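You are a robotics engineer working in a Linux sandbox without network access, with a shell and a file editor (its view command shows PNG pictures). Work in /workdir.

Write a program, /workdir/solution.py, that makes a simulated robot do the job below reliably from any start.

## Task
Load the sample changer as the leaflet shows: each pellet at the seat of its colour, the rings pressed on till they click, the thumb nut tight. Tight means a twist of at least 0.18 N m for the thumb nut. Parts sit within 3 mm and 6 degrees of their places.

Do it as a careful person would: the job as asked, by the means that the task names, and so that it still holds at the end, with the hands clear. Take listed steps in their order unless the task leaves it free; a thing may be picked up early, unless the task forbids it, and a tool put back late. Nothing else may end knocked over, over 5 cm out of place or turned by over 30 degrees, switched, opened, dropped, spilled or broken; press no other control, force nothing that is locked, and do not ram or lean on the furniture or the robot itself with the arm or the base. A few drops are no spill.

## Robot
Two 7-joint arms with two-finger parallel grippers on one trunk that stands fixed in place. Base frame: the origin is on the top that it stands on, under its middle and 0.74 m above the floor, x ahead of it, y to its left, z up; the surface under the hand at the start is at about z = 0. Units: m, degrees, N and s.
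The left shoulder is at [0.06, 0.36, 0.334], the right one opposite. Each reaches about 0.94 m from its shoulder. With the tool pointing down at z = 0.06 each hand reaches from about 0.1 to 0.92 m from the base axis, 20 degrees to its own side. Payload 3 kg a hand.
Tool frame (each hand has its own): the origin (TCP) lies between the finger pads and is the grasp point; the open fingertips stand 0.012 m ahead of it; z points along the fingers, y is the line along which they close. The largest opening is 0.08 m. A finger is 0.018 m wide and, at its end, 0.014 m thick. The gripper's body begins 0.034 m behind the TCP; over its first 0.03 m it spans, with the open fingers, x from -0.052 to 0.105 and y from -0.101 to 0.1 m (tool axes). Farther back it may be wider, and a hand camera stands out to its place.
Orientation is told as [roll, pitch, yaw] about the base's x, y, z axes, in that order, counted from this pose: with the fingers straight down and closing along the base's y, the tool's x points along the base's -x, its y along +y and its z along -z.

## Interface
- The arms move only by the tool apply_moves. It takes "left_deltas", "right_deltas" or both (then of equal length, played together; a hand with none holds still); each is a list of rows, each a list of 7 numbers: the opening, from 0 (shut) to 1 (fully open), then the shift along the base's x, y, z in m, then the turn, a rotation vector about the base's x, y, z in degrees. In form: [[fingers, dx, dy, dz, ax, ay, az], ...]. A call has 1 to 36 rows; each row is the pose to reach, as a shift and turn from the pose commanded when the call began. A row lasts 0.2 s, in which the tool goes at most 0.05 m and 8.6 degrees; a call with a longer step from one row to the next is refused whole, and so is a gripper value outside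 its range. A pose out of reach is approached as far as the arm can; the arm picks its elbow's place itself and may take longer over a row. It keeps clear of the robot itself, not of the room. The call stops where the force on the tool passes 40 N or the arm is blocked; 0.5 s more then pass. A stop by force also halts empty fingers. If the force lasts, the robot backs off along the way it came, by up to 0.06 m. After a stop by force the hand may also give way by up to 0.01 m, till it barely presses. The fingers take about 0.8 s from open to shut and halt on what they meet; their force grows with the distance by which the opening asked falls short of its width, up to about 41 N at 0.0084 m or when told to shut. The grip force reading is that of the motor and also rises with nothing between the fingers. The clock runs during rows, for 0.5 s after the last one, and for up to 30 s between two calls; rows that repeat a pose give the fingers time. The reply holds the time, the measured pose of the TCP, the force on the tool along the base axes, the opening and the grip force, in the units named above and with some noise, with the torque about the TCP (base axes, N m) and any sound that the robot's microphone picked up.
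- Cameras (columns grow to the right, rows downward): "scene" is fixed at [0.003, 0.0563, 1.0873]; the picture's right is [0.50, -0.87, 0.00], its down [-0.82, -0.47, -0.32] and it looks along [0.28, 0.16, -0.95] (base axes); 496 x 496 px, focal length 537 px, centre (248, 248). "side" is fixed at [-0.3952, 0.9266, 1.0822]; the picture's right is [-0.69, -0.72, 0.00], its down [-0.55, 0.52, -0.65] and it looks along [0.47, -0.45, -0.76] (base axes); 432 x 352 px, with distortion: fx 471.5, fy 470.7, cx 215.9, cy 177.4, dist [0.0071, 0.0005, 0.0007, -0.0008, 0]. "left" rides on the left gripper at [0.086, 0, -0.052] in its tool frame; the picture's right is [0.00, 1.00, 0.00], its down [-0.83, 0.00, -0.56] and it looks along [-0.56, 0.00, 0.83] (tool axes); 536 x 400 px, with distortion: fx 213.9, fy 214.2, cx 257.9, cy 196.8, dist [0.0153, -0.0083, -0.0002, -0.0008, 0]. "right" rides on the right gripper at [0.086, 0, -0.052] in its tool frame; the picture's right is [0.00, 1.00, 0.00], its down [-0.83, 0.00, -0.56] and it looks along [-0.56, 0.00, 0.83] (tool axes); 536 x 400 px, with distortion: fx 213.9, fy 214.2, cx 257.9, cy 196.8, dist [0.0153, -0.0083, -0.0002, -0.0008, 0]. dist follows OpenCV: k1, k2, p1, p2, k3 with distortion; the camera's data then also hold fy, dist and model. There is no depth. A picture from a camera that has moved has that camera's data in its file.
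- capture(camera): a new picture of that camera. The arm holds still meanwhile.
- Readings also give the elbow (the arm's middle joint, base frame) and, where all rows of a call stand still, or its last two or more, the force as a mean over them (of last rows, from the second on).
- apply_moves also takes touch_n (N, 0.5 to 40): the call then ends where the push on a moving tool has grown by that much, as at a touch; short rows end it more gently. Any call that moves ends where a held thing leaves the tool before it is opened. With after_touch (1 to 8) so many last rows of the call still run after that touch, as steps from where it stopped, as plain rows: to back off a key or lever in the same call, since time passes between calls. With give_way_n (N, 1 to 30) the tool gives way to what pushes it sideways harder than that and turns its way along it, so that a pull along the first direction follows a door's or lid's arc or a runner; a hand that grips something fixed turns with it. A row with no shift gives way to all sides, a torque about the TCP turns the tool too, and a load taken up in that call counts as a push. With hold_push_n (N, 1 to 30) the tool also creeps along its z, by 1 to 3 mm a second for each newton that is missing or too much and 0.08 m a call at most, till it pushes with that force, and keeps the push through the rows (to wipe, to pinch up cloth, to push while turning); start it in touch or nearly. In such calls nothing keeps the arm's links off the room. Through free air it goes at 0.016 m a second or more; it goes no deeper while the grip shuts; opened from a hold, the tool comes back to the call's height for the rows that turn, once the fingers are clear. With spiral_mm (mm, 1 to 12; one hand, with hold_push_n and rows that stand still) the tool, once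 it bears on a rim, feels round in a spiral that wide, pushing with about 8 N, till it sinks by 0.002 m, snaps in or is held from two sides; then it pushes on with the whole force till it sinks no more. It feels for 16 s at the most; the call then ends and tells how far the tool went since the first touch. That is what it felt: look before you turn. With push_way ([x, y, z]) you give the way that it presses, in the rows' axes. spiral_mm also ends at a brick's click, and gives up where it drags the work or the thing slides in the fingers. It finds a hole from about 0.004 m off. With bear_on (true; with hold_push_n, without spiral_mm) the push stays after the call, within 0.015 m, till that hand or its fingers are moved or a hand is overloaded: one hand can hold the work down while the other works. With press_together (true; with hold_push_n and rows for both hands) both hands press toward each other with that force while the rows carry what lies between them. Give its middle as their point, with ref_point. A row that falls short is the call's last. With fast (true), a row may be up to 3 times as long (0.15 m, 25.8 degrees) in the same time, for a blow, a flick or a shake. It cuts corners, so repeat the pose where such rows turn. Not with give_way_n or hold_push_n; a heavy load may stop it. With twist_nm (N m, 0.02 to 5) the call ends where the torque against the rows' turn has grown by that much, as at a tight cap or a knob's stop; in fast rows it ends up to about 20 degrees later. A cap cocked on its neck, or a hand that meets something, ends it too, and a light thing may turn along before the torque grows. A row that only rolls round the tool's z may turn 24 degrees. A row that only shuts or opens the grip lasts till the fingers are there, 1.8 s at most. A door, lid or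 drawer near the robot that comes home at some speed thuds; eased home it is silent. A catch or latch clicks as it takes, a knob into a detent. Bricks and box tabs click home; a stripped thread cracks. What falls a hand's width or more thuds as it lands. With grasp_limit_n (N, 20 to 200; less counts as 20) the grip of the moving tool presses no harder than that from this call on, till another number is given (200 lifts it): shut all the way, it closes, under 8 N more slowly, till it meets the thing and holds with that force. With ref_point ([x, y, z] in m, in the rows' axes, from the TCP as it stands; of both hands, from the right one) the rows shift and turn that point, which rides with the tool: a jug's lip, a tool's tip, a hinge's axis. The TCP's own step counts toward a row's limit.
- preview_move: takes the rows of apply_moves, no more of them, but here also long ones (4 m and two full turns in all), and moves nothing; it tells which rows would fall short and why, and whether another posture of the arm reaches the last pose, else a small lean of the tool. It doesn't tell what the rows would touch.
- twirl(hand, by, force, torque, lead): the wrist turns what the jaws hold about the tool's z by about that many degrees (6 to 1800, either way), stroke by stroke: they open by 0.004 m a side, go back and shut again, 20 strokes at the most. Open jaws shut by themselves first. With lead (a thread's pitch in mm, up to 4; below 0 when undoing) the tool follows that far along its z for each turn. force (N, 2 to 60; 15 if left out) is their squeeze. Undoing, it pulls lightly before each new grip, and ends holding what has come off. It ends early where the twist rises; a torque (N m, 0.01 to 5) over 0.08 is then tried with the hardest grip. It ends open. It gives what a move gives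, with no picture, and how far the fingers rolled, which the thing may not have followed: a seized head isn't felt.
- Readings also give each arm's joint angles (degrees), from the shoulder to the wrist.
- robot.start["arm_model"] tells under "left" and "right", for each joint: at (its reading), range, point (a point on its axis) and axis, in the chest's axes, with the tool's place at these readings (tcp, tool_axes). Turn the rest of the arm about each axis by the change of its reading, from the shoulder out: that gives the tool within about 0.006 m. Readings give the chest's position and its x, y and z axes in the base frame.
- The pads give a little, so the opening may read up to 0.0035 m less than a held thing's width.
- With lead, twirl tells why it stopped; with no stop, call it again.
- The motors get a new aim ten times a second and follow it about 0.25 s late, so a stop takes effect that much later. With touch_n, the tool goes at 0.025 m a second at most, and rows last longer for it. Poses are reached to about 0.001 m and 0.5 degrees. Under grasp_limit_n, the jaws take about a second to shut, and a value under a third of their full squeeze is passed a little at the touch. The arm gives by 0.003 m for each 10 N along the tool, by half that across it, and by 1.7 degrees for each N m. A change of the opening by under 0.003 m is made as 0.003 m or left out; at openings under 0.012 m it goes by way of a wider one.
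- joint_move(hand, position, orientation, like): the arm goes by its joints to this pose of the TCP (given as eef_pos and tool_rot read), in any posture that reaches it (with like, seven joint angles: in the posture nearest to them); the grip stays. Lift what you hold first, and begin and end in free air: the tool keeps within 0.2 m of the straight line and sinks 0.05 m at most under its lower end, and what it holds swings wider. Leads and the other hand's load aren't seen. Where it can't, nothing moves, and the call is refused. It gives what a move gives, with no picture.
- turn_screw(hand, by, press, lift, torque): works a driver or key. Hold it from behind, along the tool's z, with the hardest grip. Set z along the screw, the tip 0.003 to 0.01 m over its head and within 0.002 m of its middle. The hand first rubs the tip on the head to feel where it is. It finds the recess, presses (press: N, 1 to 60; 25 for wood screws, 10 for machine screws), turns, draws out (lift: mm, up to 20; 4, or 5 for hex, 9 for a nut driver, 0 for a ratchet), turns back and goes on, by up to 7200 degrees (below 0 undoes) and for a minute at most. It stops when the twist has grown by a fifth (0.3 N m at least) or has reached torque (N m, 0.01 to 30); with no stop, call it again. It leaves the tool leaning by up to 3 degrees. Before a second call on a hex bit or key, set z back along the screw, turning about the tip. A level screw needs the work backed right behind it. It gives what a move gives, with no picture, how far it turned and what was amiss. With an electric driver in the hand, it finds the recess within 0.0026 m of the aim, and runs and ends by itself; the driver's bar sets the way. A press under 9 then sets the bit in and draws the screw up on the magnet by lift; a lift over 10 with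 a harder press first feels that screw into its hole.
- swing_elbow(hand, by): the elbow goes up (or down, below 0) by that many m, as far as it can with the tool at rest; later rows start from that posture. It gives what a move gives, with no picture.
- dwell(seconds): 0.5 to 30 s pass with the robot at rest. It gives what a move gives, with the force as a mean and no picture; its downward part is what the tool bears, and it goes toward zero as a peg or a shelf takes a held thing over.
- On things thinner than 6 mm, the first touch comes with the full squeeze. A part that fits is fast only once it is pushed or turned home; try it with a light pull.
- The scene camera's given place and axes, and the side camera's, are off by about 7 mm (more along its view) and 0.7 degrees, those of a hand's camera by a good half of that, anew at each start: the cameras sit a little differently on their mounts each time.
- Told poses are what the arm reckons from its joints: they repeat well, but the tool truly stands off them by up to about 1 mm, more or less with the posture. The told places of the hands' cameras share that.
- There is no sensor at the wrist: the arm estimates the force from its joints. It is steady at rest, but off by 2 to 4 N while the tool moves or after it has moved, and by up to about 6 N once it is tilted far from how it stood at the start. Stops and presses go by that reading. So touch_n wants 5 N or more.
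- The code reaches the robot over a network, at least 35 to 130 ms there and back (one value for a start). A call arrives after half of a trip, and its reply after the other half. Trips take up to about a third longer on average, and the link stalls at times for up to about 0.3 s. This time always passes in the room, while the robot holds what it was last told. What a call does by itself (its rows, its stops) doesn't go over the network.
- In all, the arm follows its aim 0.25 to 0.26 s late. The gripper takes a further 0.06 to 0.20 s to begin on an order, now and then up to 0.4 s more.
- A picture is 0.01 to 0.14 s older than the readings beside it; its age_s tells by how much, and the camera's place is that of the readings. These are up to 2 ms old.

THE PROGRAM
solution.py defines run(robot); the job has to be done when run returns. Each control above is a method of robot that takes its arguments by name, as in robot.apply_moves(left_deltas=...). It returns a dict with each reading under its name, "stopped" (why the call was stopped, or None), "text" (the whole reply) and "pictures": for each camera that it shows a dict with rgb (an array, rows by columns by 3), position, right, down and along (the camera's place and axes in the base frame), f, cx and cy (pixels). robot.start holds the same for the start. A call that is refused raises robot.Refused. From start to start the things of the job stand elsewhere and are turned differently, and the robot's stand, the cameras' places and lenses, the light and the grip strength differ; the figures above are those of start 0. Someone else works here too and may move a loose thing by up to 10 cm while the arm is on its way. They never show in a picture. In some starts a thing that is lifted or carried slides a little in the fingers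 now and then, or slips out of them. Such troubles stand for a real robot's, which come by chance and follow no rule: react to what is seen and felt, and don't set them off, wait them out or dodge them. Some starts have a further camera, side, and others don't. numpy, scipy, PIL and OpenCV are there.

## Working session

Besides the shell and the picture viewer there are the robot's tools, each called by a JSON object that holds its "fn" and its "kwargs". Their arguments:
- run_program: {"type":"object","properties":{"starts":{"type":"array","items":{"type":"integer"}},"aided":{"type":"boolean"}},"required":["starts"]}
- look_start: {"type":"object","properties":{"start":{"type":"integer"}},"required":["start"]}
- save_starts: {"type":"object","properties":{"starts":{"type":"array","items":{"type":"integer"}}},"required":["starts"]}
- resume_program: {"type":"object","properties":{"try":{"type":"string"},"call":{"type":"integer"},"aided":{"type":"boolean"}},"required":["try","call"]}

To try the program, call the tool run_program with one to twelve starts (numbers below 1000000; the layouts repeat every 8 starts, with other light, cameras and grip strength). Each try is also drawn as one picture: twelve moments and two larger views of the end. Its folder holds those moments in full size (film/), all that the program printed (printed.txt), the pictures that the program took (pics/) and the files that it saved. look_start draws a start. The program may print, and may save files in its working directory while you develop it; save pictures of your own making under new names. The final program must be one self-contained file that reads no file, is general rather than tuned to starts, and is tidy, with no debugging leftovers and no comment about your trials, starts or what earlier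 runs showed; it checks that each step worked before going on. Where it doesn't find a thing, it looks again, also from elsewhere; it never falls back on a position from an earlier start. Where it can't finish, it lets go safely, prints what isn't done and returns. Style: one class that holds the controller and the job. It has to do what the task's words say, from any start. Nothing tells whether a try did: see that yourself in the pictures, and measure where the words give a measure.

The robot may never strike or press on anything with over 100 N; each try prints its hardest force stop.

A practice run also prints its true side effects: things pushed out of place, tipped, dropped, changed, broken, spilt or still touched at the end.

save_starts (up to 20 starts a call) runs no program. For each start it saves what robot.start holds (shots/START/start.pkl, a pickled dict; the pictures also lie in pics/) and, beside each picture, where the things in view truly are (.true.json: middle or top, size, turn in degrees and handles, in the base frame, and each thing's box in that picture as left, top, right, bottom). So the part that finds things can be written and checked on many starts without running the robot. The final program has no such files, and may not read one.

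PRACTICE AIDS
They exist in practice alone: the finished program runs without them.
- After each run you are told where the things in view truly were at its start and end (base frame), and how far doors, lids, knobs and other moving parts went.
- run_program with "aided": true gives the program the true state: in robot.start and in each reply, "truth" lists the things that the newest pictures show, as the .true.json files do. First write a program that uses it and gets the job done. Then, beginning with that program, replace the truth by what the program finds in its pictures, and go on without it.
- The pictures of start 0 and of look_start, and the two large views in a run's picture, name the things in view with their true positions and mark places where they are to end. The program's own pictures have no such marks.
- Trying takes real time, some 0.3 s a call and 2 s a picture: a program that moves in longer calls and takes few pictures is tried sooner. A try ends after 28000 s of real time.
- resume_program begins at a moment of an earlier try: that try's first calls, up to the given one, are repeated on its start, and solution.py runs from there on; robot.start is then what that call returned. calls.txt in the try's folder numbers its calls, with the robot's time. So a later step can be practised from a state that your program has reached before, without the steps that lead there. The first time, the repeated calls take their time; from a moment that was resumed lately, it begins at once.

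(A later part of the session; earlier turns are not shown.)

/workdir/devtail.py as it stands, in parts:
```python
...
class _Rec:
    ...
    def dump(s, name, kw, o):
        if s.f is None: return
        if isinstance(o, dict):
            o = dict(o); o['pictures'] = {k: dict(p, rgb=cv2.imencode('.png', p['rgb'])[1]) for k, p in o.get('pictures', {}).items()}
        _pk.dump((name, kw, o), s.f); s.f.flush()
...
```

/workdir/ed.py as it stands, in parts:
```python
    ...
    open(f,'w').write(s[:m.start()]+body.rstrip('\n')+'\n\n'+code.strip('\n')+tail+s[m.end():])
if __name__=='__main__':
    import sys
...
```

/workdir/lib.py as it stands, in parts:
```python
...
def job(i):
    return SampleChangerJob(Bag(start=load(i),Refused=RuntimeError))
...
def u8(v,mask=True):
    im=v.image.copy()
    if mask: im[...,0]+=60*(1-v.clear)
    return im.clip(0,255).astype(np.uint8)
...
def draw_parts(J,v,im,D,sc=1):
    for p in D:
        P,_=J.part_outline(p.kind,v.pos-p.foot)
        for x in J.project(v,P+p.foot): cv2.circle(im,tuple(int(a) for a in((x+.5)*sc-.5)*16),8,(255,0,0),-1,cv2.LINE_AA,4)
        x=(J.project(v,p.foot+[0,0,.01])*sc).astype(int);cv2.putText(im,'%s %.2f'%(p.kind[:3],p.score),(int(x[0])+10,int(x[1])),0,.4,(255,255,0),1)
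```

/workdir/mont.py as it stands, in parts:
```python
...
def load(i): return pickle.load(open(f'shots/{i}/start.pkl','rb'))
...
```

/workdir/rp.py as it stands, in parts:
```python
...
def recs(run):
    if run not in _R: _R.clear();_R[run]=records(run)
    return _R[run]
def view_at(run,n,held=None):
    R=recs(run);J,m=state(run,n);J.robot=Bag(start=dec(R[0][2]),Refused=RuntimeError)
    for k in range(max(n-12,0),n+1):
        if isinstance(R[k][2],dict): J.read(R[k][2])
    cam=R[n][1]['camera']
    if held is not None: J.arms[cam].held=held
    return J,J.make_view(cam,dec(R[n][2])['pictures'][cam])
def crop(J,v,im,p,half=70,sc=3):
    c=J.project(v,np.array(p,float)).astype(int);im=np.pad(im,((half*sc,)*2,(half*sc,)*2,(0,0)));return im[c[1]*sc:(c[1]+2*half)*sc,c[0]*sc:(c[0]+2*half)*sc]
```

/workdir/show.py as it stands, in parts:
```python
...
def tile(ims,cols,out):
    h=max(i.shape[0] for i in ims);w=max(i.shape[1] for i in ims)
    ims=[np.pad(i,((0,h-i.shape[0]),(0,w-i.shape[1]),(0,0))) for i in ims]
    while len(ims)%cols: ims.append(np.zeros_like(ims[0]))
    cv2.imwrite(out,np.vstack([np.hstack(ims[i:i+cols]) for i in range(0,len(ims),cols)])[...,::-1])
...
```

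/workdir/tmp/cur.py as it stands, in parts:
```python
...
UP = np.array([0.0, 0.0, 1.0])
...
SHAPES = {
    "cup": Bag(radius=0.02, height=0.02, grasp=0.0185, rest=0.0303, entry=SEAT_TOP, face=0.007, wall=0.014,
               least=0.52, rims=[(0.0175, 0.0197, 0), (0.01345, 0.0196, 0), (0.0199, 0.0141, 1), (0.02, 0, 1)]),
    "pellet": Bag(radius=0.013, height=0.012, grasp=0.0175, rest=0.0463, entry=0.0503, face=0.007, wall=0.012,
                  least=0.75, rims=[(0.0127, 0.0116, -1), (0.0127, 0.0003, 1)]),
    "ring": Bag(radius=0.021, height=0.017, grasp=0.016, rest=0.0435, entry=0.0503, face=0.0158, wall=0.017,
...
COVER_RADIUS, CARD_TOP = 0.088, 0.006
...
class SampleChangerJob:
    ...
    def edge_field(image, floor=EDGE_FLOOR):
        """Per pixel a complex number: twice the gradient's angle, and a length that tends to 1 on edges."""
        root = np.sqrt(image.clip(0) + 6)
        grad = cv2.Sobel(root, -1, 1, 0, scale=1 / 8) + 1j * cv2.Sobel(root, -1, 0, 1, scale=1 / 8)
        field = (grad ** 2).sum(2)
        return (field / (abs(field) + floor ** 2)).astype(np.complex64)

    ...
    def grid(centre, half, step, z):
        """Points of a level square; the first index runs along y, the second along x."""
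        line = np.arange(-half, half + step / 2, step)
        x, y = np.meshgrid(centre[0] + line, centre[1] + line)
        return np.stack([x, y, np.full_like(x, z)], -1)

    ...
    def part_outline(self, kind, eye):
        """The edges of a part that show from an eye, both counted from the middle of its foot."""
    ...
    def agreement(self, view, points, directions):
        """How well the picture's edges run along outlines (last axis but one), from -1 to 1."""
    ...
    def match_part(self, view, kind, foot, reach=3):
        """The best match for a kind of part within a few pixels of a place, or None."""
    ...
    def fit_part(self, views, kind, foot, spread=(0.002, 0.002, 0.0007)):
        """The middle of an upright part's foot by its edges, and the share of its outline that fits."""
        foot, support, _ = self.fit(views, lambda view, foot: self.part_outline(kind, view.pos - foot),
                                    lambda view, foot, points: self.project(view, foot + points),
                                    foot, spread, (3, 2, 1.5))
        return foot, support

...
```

View /workdir/tmp/a.png

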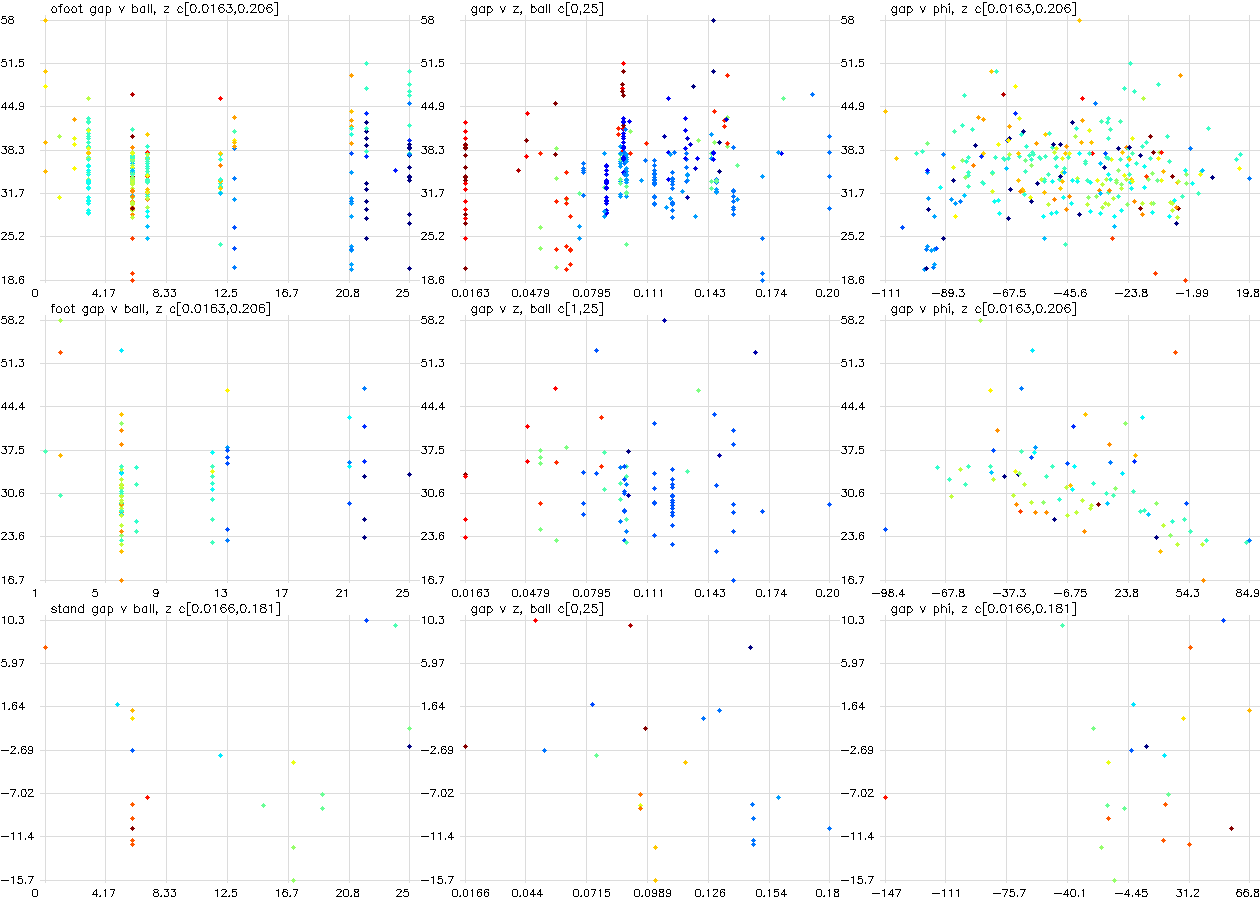

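```bash
cd /workdir; grep -B3 "isn't between" runs/015_start1[01]/log.txt | grep "fit_part" | cut -c1-150; n=$(grep -n "slipped" runs/015_start6/log.txt | head -1 | cut -d: -f1); sed -n "$((n-8)),$((n+22))p" runs/015_start6/log.txt | cut -c1-250
```

```text
runs/015_start10/log.txt- = fit_part ((view167), cup) -> ([0.3526 0.4384 0.    ], 0.2214) cpu0.0
runs/015_start10/log.txt- = fit_part ((view176), cup) -> ([0.3526 0.4383 0.0001], 0.2282) cpu0.0
runs/015_start10/log.txt- = fit_part ((view185), cup) -> ([0.3527 0.4386 0.    ], 0.2246) cpu0.0
runs/015_start10/log.txt- = fit_part ((view194), cup) -> ([ 0.3524  0.4392 -0.0001], 0.2443) cpu0.0
runs/015_start10/log.txt- = fit_part ((view203), cup) -> ([ 0.3525  0.4384 -0.    ], 0.2248) cpu0.0
runs/015_start10/log.txt- = fit_part ((view212), cup) -> ([0.3529 0.4378 0.0002], 0.2343) cpu0.0
runs/015_start10/log.txt- = fit_part ((view221), cup) -> ([0.353  0.4383 0.    ], 0.2198) cpu0.0
runs/015_start10/log.txt- = fit_part ((view230), cup) -> ([ 0.3525  0.4386 -0.    ], 0.2096) cpu0.0
runs/015_start10/log.txt- = fit_part ((view239), cup) -> ([0.3528 0.4381 0.0002], 0.2083) cpu0.0
runs/015_start10/log.txt- = fit_part ((view248), cup) -> ([0.3529 0.4378 0.0002], 0.2364) cpu0.0
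runs/015_start10/log.txt- = fit_part ((view257), cup) -> ([ 0.3522  0.4391 -0.0002], 0.2271) cpu0.0
runs/015_start10/log.txt- = fit_part ((view266), cup) -> ([0.3528 0.4377 0.0002], 0.2089) cpu0.0
runs/015_start10/log.txt- = fit_part ((view275), cup) -> ([ 0.3521  0.4388 -0.    ], 0.2493) cpu0.0
runs/015_start11/log.txt- = fit_part ((view209), cup) -> ([0.2815 0.3937 0.0001], 0.2199) cpu0.0
runs/015_start11/log.txt- = fit_part ((view218), cup) -> ([ 0.2814  0.3946 -0.    ], 0.2597) cpu0.0
   #102 t175 r0.9 joint l dq[-1 -4  1  0 -2 -3  0]  -> [412.1 561.4  73.8] [  0.1  -0.2 -60.3] F[ 0.   0.3 -0.7] w0.0541  
 = take_stock (view104) left {'cup': 4, 'pellet': 5, 'ring': 5, 'spacer': 1, 'cover': 1, 'nut': 1}
 = fit_part ((view104), cup) -> ([ 0.4084  0.5567 -0.0002], 0.5596) cpu0.0
   #105 t178 r1.2 apply l n1 g0.67 d[ -3.9  -4.3 -27.3] {'touch_n': 8} -> [408.3 557.2  46.6] [ -0.3   0.1 -60.2] F[-0.1 -0.1  0.3] w0.0541  
   #106 t181 r1.4 apply l n10 g0.67 d[  0.1  -0.3 -28.2] {'touch_n': 8} -> [408.4 556.4  17.8] [ -0.3   0.1 -60.2] F[-1.  -0.9  0.5] w0.0541  
 = fit_part ((view108), cup) -> ([ 0.4084  0.5564 -0.0003], 0.5886) cpu0.0
   #109 t184 r1.5 apply l n1 g0.00 d[0. 0. 0.]  -> [408.4 556.2  17.9] [ -0.3   0.  -60.2] F[-0.9 -1.   0.7] w0.0391  
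   #110 t185 r1.1 apply l n4 g0.00 d[ 0.   0.5 55.4]  -> [408.7 557.   72. ] [ -0.1   0.  -60.2] F[-0.3 -0.6 -1.1] w0.0292 STOP stopped in row 4 (left hand): the held thing left the tool; the commanded pose is now the measured one {'stopped in row 4 
! take the cup slipped out of the fingers
state 110
 = choose (cup, (0, 1, 2, 4)) -> (left, {kind=cup colour=grey foot=[0.3875 0.3842 0.    ] score=0.155 missed=0 error=0.001961}, 0, 4) cpu0.9
> take (left, {kind=cup colour=grey foot=[0.3875 0.3842 0.    ] score=0.155 missed=0 error=0.001961}, 0, 4)
   #111 t187 r1.2 apply l n1 g0.67 d[0. 0. 0.]  -> [408.6 557.   72.1] [ -0.2   0.  -60.2] F[ 0.6 -0.2 -1.1] w0.0538  
   #112 t189 r1.4 joint l dq[-1 -3  0  0 -2 -3  0]  -> [387.  384.1  73.6] [  0.1  -0.1 -97.9] F[-0.6  1.4 -0.1] w0.0538  
 = take_stock (view114) left {'cup': 3, 'pellet': 5, 'ring': 5, 'spacer': 1, 'cover': 1, 'nut': 1}
 = fit_part ((view114), cup) -> ([ 0.3876  0.3841 -0.0002], 0.6033) cpu0.0
   #115 t193 r1.2 apply l n1 g0.67 d[  0.4  -0.5 -27.4] {'touch_n': 8} -> [387.9 384.4  46.4] [ -0.1   0.3 -97.8] F[-0.1 -0.4 -0.7] w0.0538  
   #116 t195 r1.7 apply l n10 g0.67 d[ -0.2  -0.2 -28. ] {'touch_n': 8} -> [388.1 383.4  17.9] [ -0.1   0.3 -97.8] F[0.2 0.1 0.2] w0.0538  
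 = fit_part ((view118), cup) -> ([ 0.388   0.384  -0.0001], 0.5995) cpu0.0
   #119 t198 r1.7 apply l n1 g0.00 d[0. 0. 0.]  -> [388.  383.4  17.9] [ -0.1   0.3 -97.8] F[ 0.2 -0.1  0.1] w0.0389  
   #120 t199 r1.5 apply l n4 g0.00 d[-0.4  0.7 55.4]  -> [387.2 384.2  72.9] [ -0.1   0.3 -97.8] F[-1.   0.5 -2.4] w0.0389  
> place (left)
   #121 t201 r2.4 joint l dq[ 0 -3  0  0 -2 -2  1]  -> [356.4 244.1  93.9] [  -0.1   -0.1 -137.7] F[ 1.  -0.1 -1.6] w0.0389  
 = measure_grip (view123, {kind=cup colour=grey grip=[-0.0005 -0.     -0.018   0.    ] site=4 tries=1}) -> ([-0.0004  0.0001 -0.0181 -0.0005], 0.5789) cpu0.2
 = fit_changer (view123, [0.2957 0.2493 1.173  0.    ]) -> ([0.2955 0.2492 1.1751 0.0004], 0.8967) cpu0.0
   #124 t204 r2.4 apply l n1 g0.00 d[ -0.5  -0.2 -25.4] {'touch_n': 8} -> [356.1 244.   68. ] [  -0.1    0.  -137.6] F[-0.6 -0.5 -0.8] w0.0389  
   #125 t206 r1.7 apply l n4 g0.00 d[ -0.1  -0.1 -12. ] {'touch_n': 8} -> [355.5 243.7  55.8] [  -0.1    0.  -137.7] F[-0.8  0.2 -1.9] w0.0389  
   #126 t208 r2.9 apply l n10 g0.00 d[  0.    0.  -11.4] {'touch_n': 8} -> [355.9 244.2  48.3] [   0.     0.  -137.6] F[-0.2 -0.7  1.2] w0.0389 STOP stopped in row 10 (left hand): the force on the tool changed by as much as was asked; the commanded p
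   #127 t210 r1.5 apply l n1 g0.60 d[0. 0. 0.]  -> [355.9 244.2  48.3] [   0.     0.  -137.7] F[-0.3 -0.4  1.2] w0.0478  
   #128 t211 r0.9 apply l n4 g0.60 d[ 0.   0.  45.2]  -> [355.9 244.1  93.1] [   0.     0.  -137.7] F[-0.6 -0.3 -0.8] w0.0478  
 = fit_changer (view130, [0.2955 0.2492 1.1751 0.    ]) -> ([0.2955 0.2494 1.1732 0.0002], 0.9268) cpu0.0
```

```bash
cd /workdir; cat > t1.py <<'EOF'
from rp import *
ims=[]
for run,n,kind,foot in [('015_start10',165,'cup',[0.3526,0.4384,0]),('015_start10',167,'cup',[0.3526,0.4384,0]),('015_start6',108,'cup',[0.4084,0.5564,0])]:
    J,v=view_at(run,n);foot=np.array(foot);print(v.tool_pos,v.tool_rot[:,2])
    im=up(u8(v),3);draw_parts(J,v,im,[Bag(kind=kind,foot=foot,score=0)],3);ims.append(crop(J,v,im,foot+.01*UP))
tile(ims,3,'tmp/a.png')
R=recs('015_start6');print(R[110][2]['text'])
EOF
python t1.py; grep -B9 "isn't between" runs/015_start10/log.txt | head -10 | cut -c1-200; grep "choose (cup" runs/015_start6/log.txt | cut -c1-200
```

```text
   #159 t239 r0.8 joint l dq[ 0  0  0  0 -1  0  1]  -> [484.7 384.5  94.7] [-10.7 -14.2  29. ] F[ 0.8 -0.8 -1.6] w0.0537  
   #160 t241 r1.2 joint l dq[-1  0  2  1 -3  0  4]  -> [423.5 457.9  79. ] [-11.4  -8.1  79.4] F[ 0.9 -1.8  0.4] w0.0537  
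   #161 t242 r0.8 joint l dq[-1  0  2  0 -2  0  2]  -> [351.2 442.4  73.7] [  0.1  -0.2 127.1] F[0.7 0.7 0.3] w0.0537  
 = take_stock (view163) left {'cup': 1, 'pellet': 5, 'ring': 5, 'spacer': 2, 'cover': 1, 'nut': 1}
 = fit_part ((view163), cup) -> ([0.3522 0.4385 0.    ], 0.4547) cpu0.0
   #164 t245 r1.1 apply l n1 g0.67 d[  0.8  -3.9 -27.1] {'touch_n': 8} -> [352.6 438.5  46.5] [  0.1  -0.1 127.6] F[ 0.1 -0.7 -0.2] w0.0537  
   #165 t248 r1.4 apply l n10 g0.67 d[ -0.3   0.  -28. ] {'touch_n': 8} -> [352.6 438.5  18.3] [  0.1  -0.1 127.6] F[ 1.9 -0.7  0.4] w0.0537  
 = fit_part ((view167), cup) -> ([0.3526 0.4384 0.    ], 0.2214) cpu0.0
   #168 t250 r0.7 apply l n2 g0.67 d[-0.3  0.  55. ]  -> [352.  438.5  74.1] [ -0.3   0.1 127.5] F[ 2.4 -0.1 -0.2] w0.0537  
! take the cup isn't between the fingers
 = choose (cup, (0, 1, 2, 3, 4)) -> (left, {kind=cup colour=grey foot=[0.4671 0.3457 0.    ] score=0.1323 missed=0 error=0.01053}, 0, 3) cpu1.1
 = choose (cup, (0, 1, 2, 4)) -> (left, {kind=cup colour=grey foot=[0.4122 0.561  0.    ] score=0.1882 missed=0 error=0.01041}, 0, 4) cpu0.9
 = choose (cup, (0, 1, 2, 4)) -> (left, {kind=cup colour=grey foot=[0.3875 0.3842 0.    ] score=0.155 missed=0 error=0.001961}, 0, 4) cpu0.9
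 = choose (cup, (0, 1, 2)) -> (left, {kind=cup colour=grey foot=[0.5008 0.6658 0.    ] score=0.04421 missed=0 error=0.001991}, 0, 0) cpu0.5
 = choose (cup, (1, 2)) -> (left, {kind=cup colour=grey foot=[0.3151 0.5102 0.    ] score=0.1913 missed=0 error=0.002142}, 0, 2) cpu0.3
 = choose (cup, (1)) -> (left, {kind=cup colour=grey foot=[0.4067 0.5563 0.    ] score=0.1819 missed=0 error=0.002748}, 0, 1) cpu0.2
 = choose (cup, (1)) -> (right, {kind=cup colour=grey foot=[0.3318 0.0318 0.    ] score=0.2 missed=0 error=0.003}, 0, 1) cpu0.3Traceback (most recent call last):
  File "/workdir/t1.py", line 4, in <module>
    J,v=view_at(run,n);foot=np.array(foot);print(v.tool_pos,v.tool_rot[:,2])
        ~~~~~~~^^^^^^^
  File "/workdir/rp.py", line 26, in view_at
    cam=R[n][1]['camera']
        ~~~~~~~^^^^^^^^^^
KeyError: 'camera'
```

View /workdir/tmp/a.png

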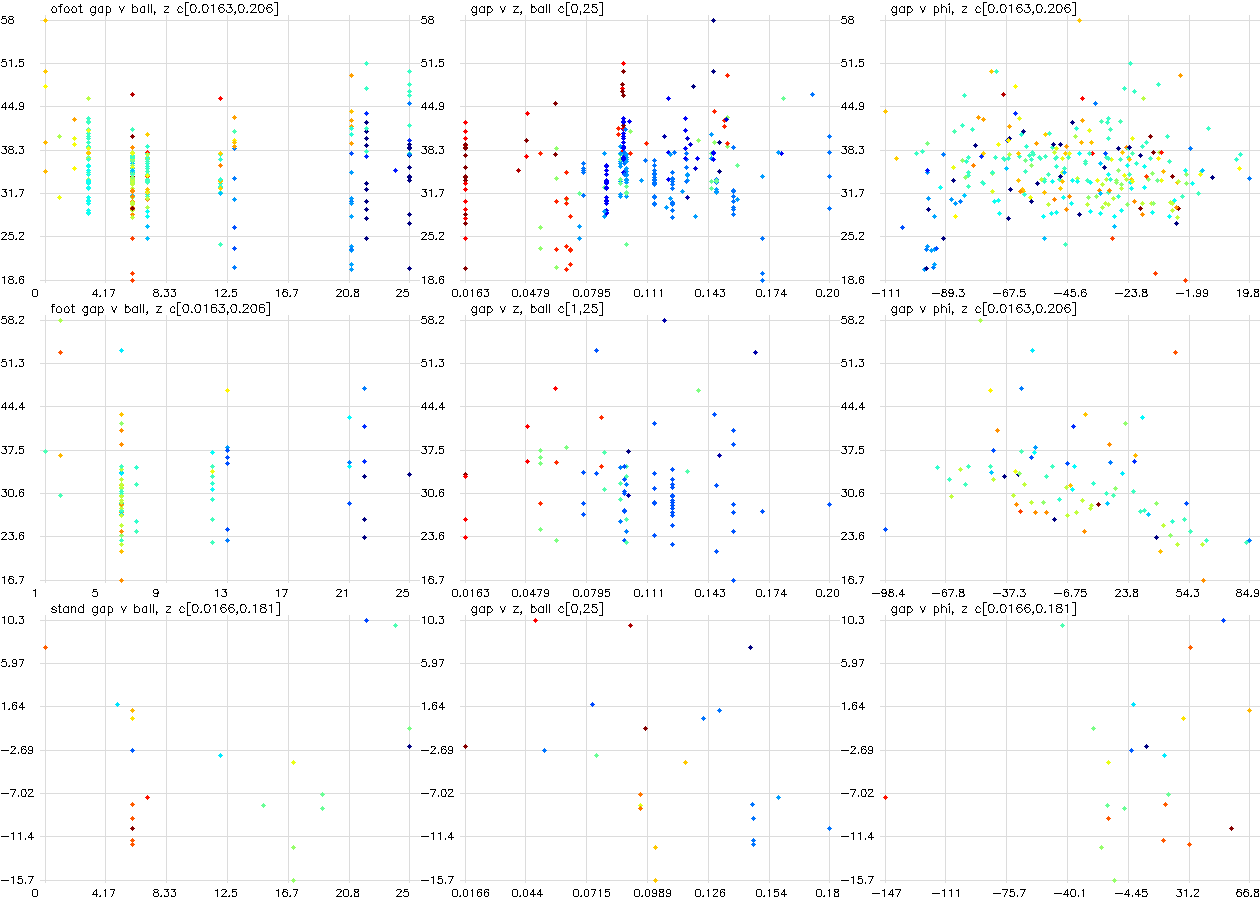

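```bash
cd /workdir; rm tmp/a.png; sed -i 's/165,/163,/' t1.py; python t1.py
```

```text
[0.3514 0.4424 0.0736] [-0.0042 -0.0007 -1.    ]
[0.3525 0.4385 0.0185] [-0.0044 -0.0006 -1.    ]
[0.4084 0.5562 0.0179] [-0.0049 -0.0018 -1.    ]
time: 185.1
left_eef_pos: [0.4087, 0.557, 0.072]
left_tool_rot: [-0.1, 0.0, -60.2]
left_ft_force: [-0.3, -0.6, -1.1]
left_torque: [0.01, -0.12, -0.02]
left_gripper_width: 0.0292
left_grasp_force: 0.1
left_joint angles: [58.7, 55.1, -75.2, 147.9, 80.8, 53.5, -141.6]
left_elbow: [0.2689, 0.1699, 0.4979]
right_eef_pos: [0.3195, -0.1023, 0.4527]
right_tool_rot: [0.2, -0.1, 110.6]
right_ft_force: [0.1, 0.3, 0.1]
right_torque: [0.06, -0.1, -0.1]
right_gripper_width: 0.08
right_grasp_force: 0.0
right_joint angles: [58.0, -35.7, -10.2, 134.2, -5.8, 81.3, -59.9]
right_elbow: [0.009, -0.4678, 0.6381]
left joints allow a turn about the tool's z of: [170.0, -260.0]
chest position: [0.0001, 0.0001, 0.3341]
chest axes: [[1.0, 0.0, 0.0], [0.0, 1.0, 0.0], [0.0, 0.0, 1.0]]
stopped in row 4 (left hand): the held thing left the tool; the commanded pose is now the measured one
```

View /workdir/tmp/a.png

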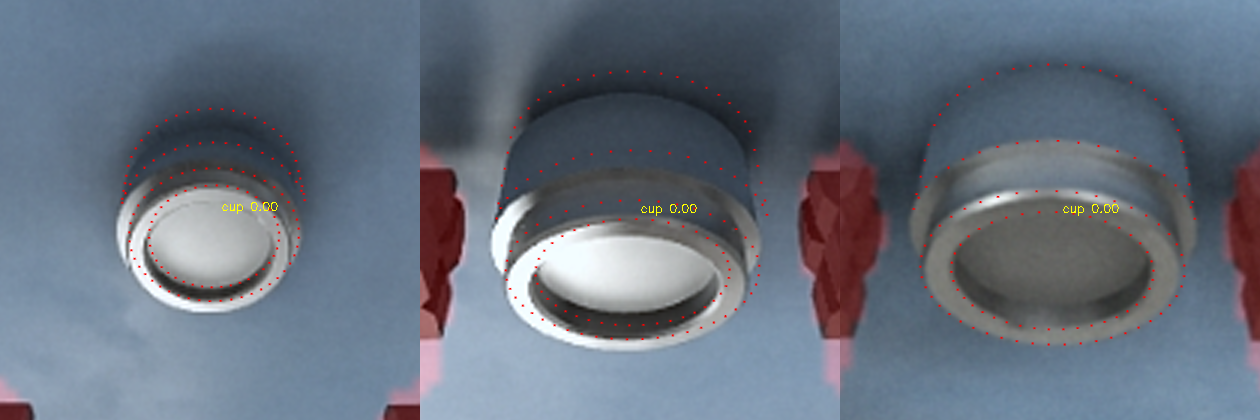

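```bash
cd /workdir; cat > mk_takes.py <<'EOF'
from rp import *
GT=pickle.load(open('tmp/gt.pkl','rb'))
D=pickle.load(open('tmp/takes.pkl','rb')) if os.path.exists('tmp/takes.pkl') else {}
for run in sys.argv[1:]:
    s=int(run.split('start')[1]);intake=False;cnt={}
    for l in open(f'runs/{run}/log.txt'):
        if l.startswith('> take'): intake=True;k=0
        if l.startswith(('> place','!','state')): intake=False
        m=re.match(r' = fit_part \(\(view(\d+)\), (\w+)\) -> \(\[(.*?)\]',l)
        if m and intake:
            n,kind,foot=int(m[1]),m[2],np.array(m[3].split(),float)
            g=[np.r_[p,CARD_TOP*(k_=='pellet')] for k_,c,p in GT[s%8] if k_==kind and np.linalg.norm(p-foot[:2])<.01]
            if not g: continue
            key=tuple(np.round(g[0],3));cnt[key]=cnt.get(key,0)+1
            if cnt[key]>4: continue
            J,v=view_at(run,n)
            D[run,n]=(kind,g[0],foot,v.name,J.arms[v.name].calibration,cv2.imencode('.png',v.image.clip(0,255).round().astype(np.uint8))[1],v.clear>.99,{k:x for k,x in vars(v).items() if k not in('image','smooth','flow','clear','past_fingers')})
pickle.dump(D,open('tmp/takes.pkl','wb'));print(len(D))
EOF
python mk_takes.py 014_start4 014_start5 015_start{6,7,8,9,10,11}
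cat > t_takes.py <<'EOF'
from rp import *
D=pickle.load(open('tmp/takes.pkl','rb'));J=job(2)
for a in J.arms.values(): a.calibrated=True
def mk(d):
    v=Bag(**d[7]);v.image=cv2.imdecode(d[5],1).astype(np.float32);v.smooth=cv2.GaussianBlur(v.image,(0,0),.7);v.flow=J.edge_field(v.smooth);v.clear=d[6].astype(np.float32);return v
if __name__=='__main__':
    rng=np.random.default_rng(0);res={}
    for key,d in D.items():
        v=mk(d);kind,g=d[0],d[1];guess=g+np.r_[rng.uniform(-.003,.003,2),0]
        if hasattr(J,'locate'): foot,sup=J.locate(v,kind,guess)
        else:
            f=J.match_part(v,kind,guess,9);foot,sup=J.fit_part([v],kind,f.foot if f else guess)
        P,Dr=J.part_outline(kind,v.pos-foot);ag=J.agreement(v,P+foot,Dr)
        res.setdefault((kind,v.tool_pos[2]<.045),[]).append((np.linalg.norm((foot-g)[:2])*1e3,sup,ag,key))
    for k,r in sorted(res.items()):
        a=np.array([x[:3] for x in r]);print(k,len(r),'err med %.1f max %.1f'%(np.median(a[:,0]),a[:,0].max()),'sup min %.2f med %.2f'%(a[:,1].min(),np.median(a[:,1])),'agr min %.2f med %.2f'%(a[:,2].min(),np.median(a[:,2])),[(x[3][0][4:],x[3][1],round(x[0],1)) for x in r if x[0]>2][:5])
EOF
python t_takes.py
```

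```text
263
('cover', np.False_) 4 err med 0.5 max 1.0 sup min 0.74 med 0.90 agr min 0.83 med 0.91 []
('cover', np.True_) 4 err med 0.6 max 0.9 sup min 0.62 med 0.68 agr min 0.78 med 0.80 []
('cup', np.False_) 44 err med 0.8 max 3.8 sup min 0.39 med 0.56 agr min 0.63 med 0.72 [('start10', 172, np.float64(3.8)), ('start11', 205, np.float64(3.6)), ('start11', 214, np.float64(3.3))]
('cup', np.True_) 44 err med 0.8 max 2.7 sup min 0.34 med 0.47 agr min 0.26 med 0.67 [('start5', 206, np.float64(2.3)), ('start5', 215, np.float64(2.7)), ('start8', 148, np.float64(2.2))]
('nut', np.False_) 4 err med 2.4 max 8.8 sup min 0.64 med 0.69 agr min 0.80 med 0.83 [('start4', 530, np.float64(8.8)), ('start9', 559, np.float64(2.4)), ('start10', 614, np.float64(2.3))]
('nut', np.True_) 4 err med 2.6 max 3.4 sup min 0.04 med 0.70 agr min 0.06 med 0.79 [('start4', 534, np.float64(3.4)), ('start9', 563, np.float64(2.6)), ('start10', 618, np.float64(2.7))]
('pellet', np.False_) 40 err med 0.5 max 1.6 sup min 0.84 med 1.00 agr min 0.96 med 0.98 []
('pellet', np.True_) 40 err med 0.8 max 1.8 sup min 0.93 med 1.00 agr min 0.92 med 0.97 []
('ring', np.False_) 40 err med 0.6 max 9.0 sup min 0.72 med 0.92 agr min 0.85 med 0.92 [('start4', 385, np.float64(4.3)), ('start4', 440, np.float64(4.1)), ('start5', 410, np.float64(2.8)), ('start5', 436, np.float64(2.1)), ('start6', 445, np.float64(9.0))]
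('ring', np.True_) 31 err med 0.8 max 8.9 sup min 0.11 med 0.81 agr min 0.37 med 0.87 [('start4', 389, np.float64(4.7)), ('start4', 444, np.float64(3.8)), ('start5', 414, np.float64(2.5)), ('start6', 449, np.float64(8.9)), ('start7', 371, np.float64(3.9))]
('spacer', np.False_) 4 err med 0.7 max 0.9 sup min 0.73 med 0.84 agr min 0.80 med 0.89 []
('spacer', np.True_) 4 err med 0.4 max 1.2 sup min 0.68 med 0.71 agr min 0.77 med 0.79 []
```

```bash
cd /workdir; cat > t9.py <<'EOF'
from t_takes import *
base=list(SHAPES['cup'].rims)
def locate(view,kind,foot,mode):
    step=0.0008;shifts=J.grid((0,0),0.008,step,0)
    P,Dr=J.part_outline(kind,view.pos-foot)
    sc=J.agreement(view,foot+shifts[...,None,:]+P,Dr)
    pk=(sc==maximum_filter(sc,3));idx=np.argsort(-sc[pk])[:3];out=[]
    for s in shifts[pk][idx]:
        f,sup=J.fit_part([view],kind,foot+s);P,Dr=J.part_outline(kind,view.pos-f)
        ag=J.agreement(view,f+P,Dr);out.append((f,sup,ag))
    return sorted(out,key=lambda o:-(o[1]*mode[0]+o[2]*mode[1]))
V=[(k,mk(d),d[1]) for k,d in D.items() if d[0]=='cup']
for extra in ([],[(0.01345,0.016,-1)],[(0.01345,0.016,-1),(0.0175,0.0143,1)]):
  SHAPES['cup'].rims=base+extra
  for mode in((1,0),(0,1),(1,1)):
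    rng=np.random.default_rng(0);r=[]
    for key,v,g in V:
        o=locate(v,'cup',g+np.r_[rng.uniform(-.003,.003,2),0],mode);f,sup,ag=o[0]
        riv=[x for x in o if np.linalg.norm(x[0]-f)>.0015]
        r.append((np.linalg.norm((f-g)[:2])*1e3,sup,ag,min([(sup-x[1])*mode[0]+(ag-x[2])*mode[1] for x in riv]+[1])))
    r=np.array(r);print(len(extra),mode,'err',np.sort(r[:,0])[[len(r)//2,-5,-4,-3,-2,-1]].round(1),'sup',np.sort(r[:,1])[[0,1,2,len(r)//2]].round(2),'ag',np.sort(r[:,2])[[0,1,2,len(r)//2]].round(2),'margin',np.sort(r[:,3])[:4].round(2))
EOF
python t9.py
```

```text
0 (1, 0) err [0.7 1.7 1.7 1.8 1.8 2.1] sup [0.33 0.37 0.38 0.53] ag [0.35 0.38 0.54 0.69] margin [0.02 0.02 0.03 0.05]
0 (0, 1) err [0.8 3.3 3.6 3.6 3.7 4.6] sup [0.31 0.33 0.36 0.52] ag [0.35 0.38 0.58 0.69] margin [0.   0.   0.01 0.01]
0 (1, 1) err [0.7 1.7 1.7 1.8 1.8 2.1] sup [0.33 0.37 0.38 0.53] ag [0.35 0.38 0.54 0.69] margin [0.03 0.04 0.04 0.06]
1 (1, 0) err [0.8 1.8 1.9 2.  2.1 5.2] sup [0.36 0.39 0.39 0.55] ag [0.33 0.34 0.41 0.68] margin [0.   0.02 0.03 0.04]
1 (0, 1) err [0.8 1.8 1.9 2.  3.7 5.2] sup [0.35 0.39 0.39 0.55] ag [0.33 0.34 0.5  0.68] margin [0.   0.01 0.01 0.01]
1 (1, 1) err [0.8 1.7 1.8 1.9 2.  5.2] sup [0.35 0.39 0.39 0.55] ag [0.33 0.34 0.5  0.68] margin [0.01 0.04 0.05 0.05]
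2 (1, 0) err [0.7 1.5 1.6 1.6 1.6 1.7] sup [0.35 0.37 0.38 0.53] ag [0.27 0.39 0.54 0.66] margin [0.01 0.02 0.04 0.08]
2 (0, 1) err [0.7 1.6 1.6 1.6 1.7 3. ] sup [0.28 0.35 0.38 0.53] ag [0.28 0.39 0.54 0.66] margin [0.   0.   0.01 0.01]
2 (1, 1) err [0.7 1.5 1.6 1.6 1.6 1.7] sup [0.35 0.37 0.38 0.53] ag [0.27 0.39 0.54 0.66] margin [0.01 0.05 0.07 0.08]
```

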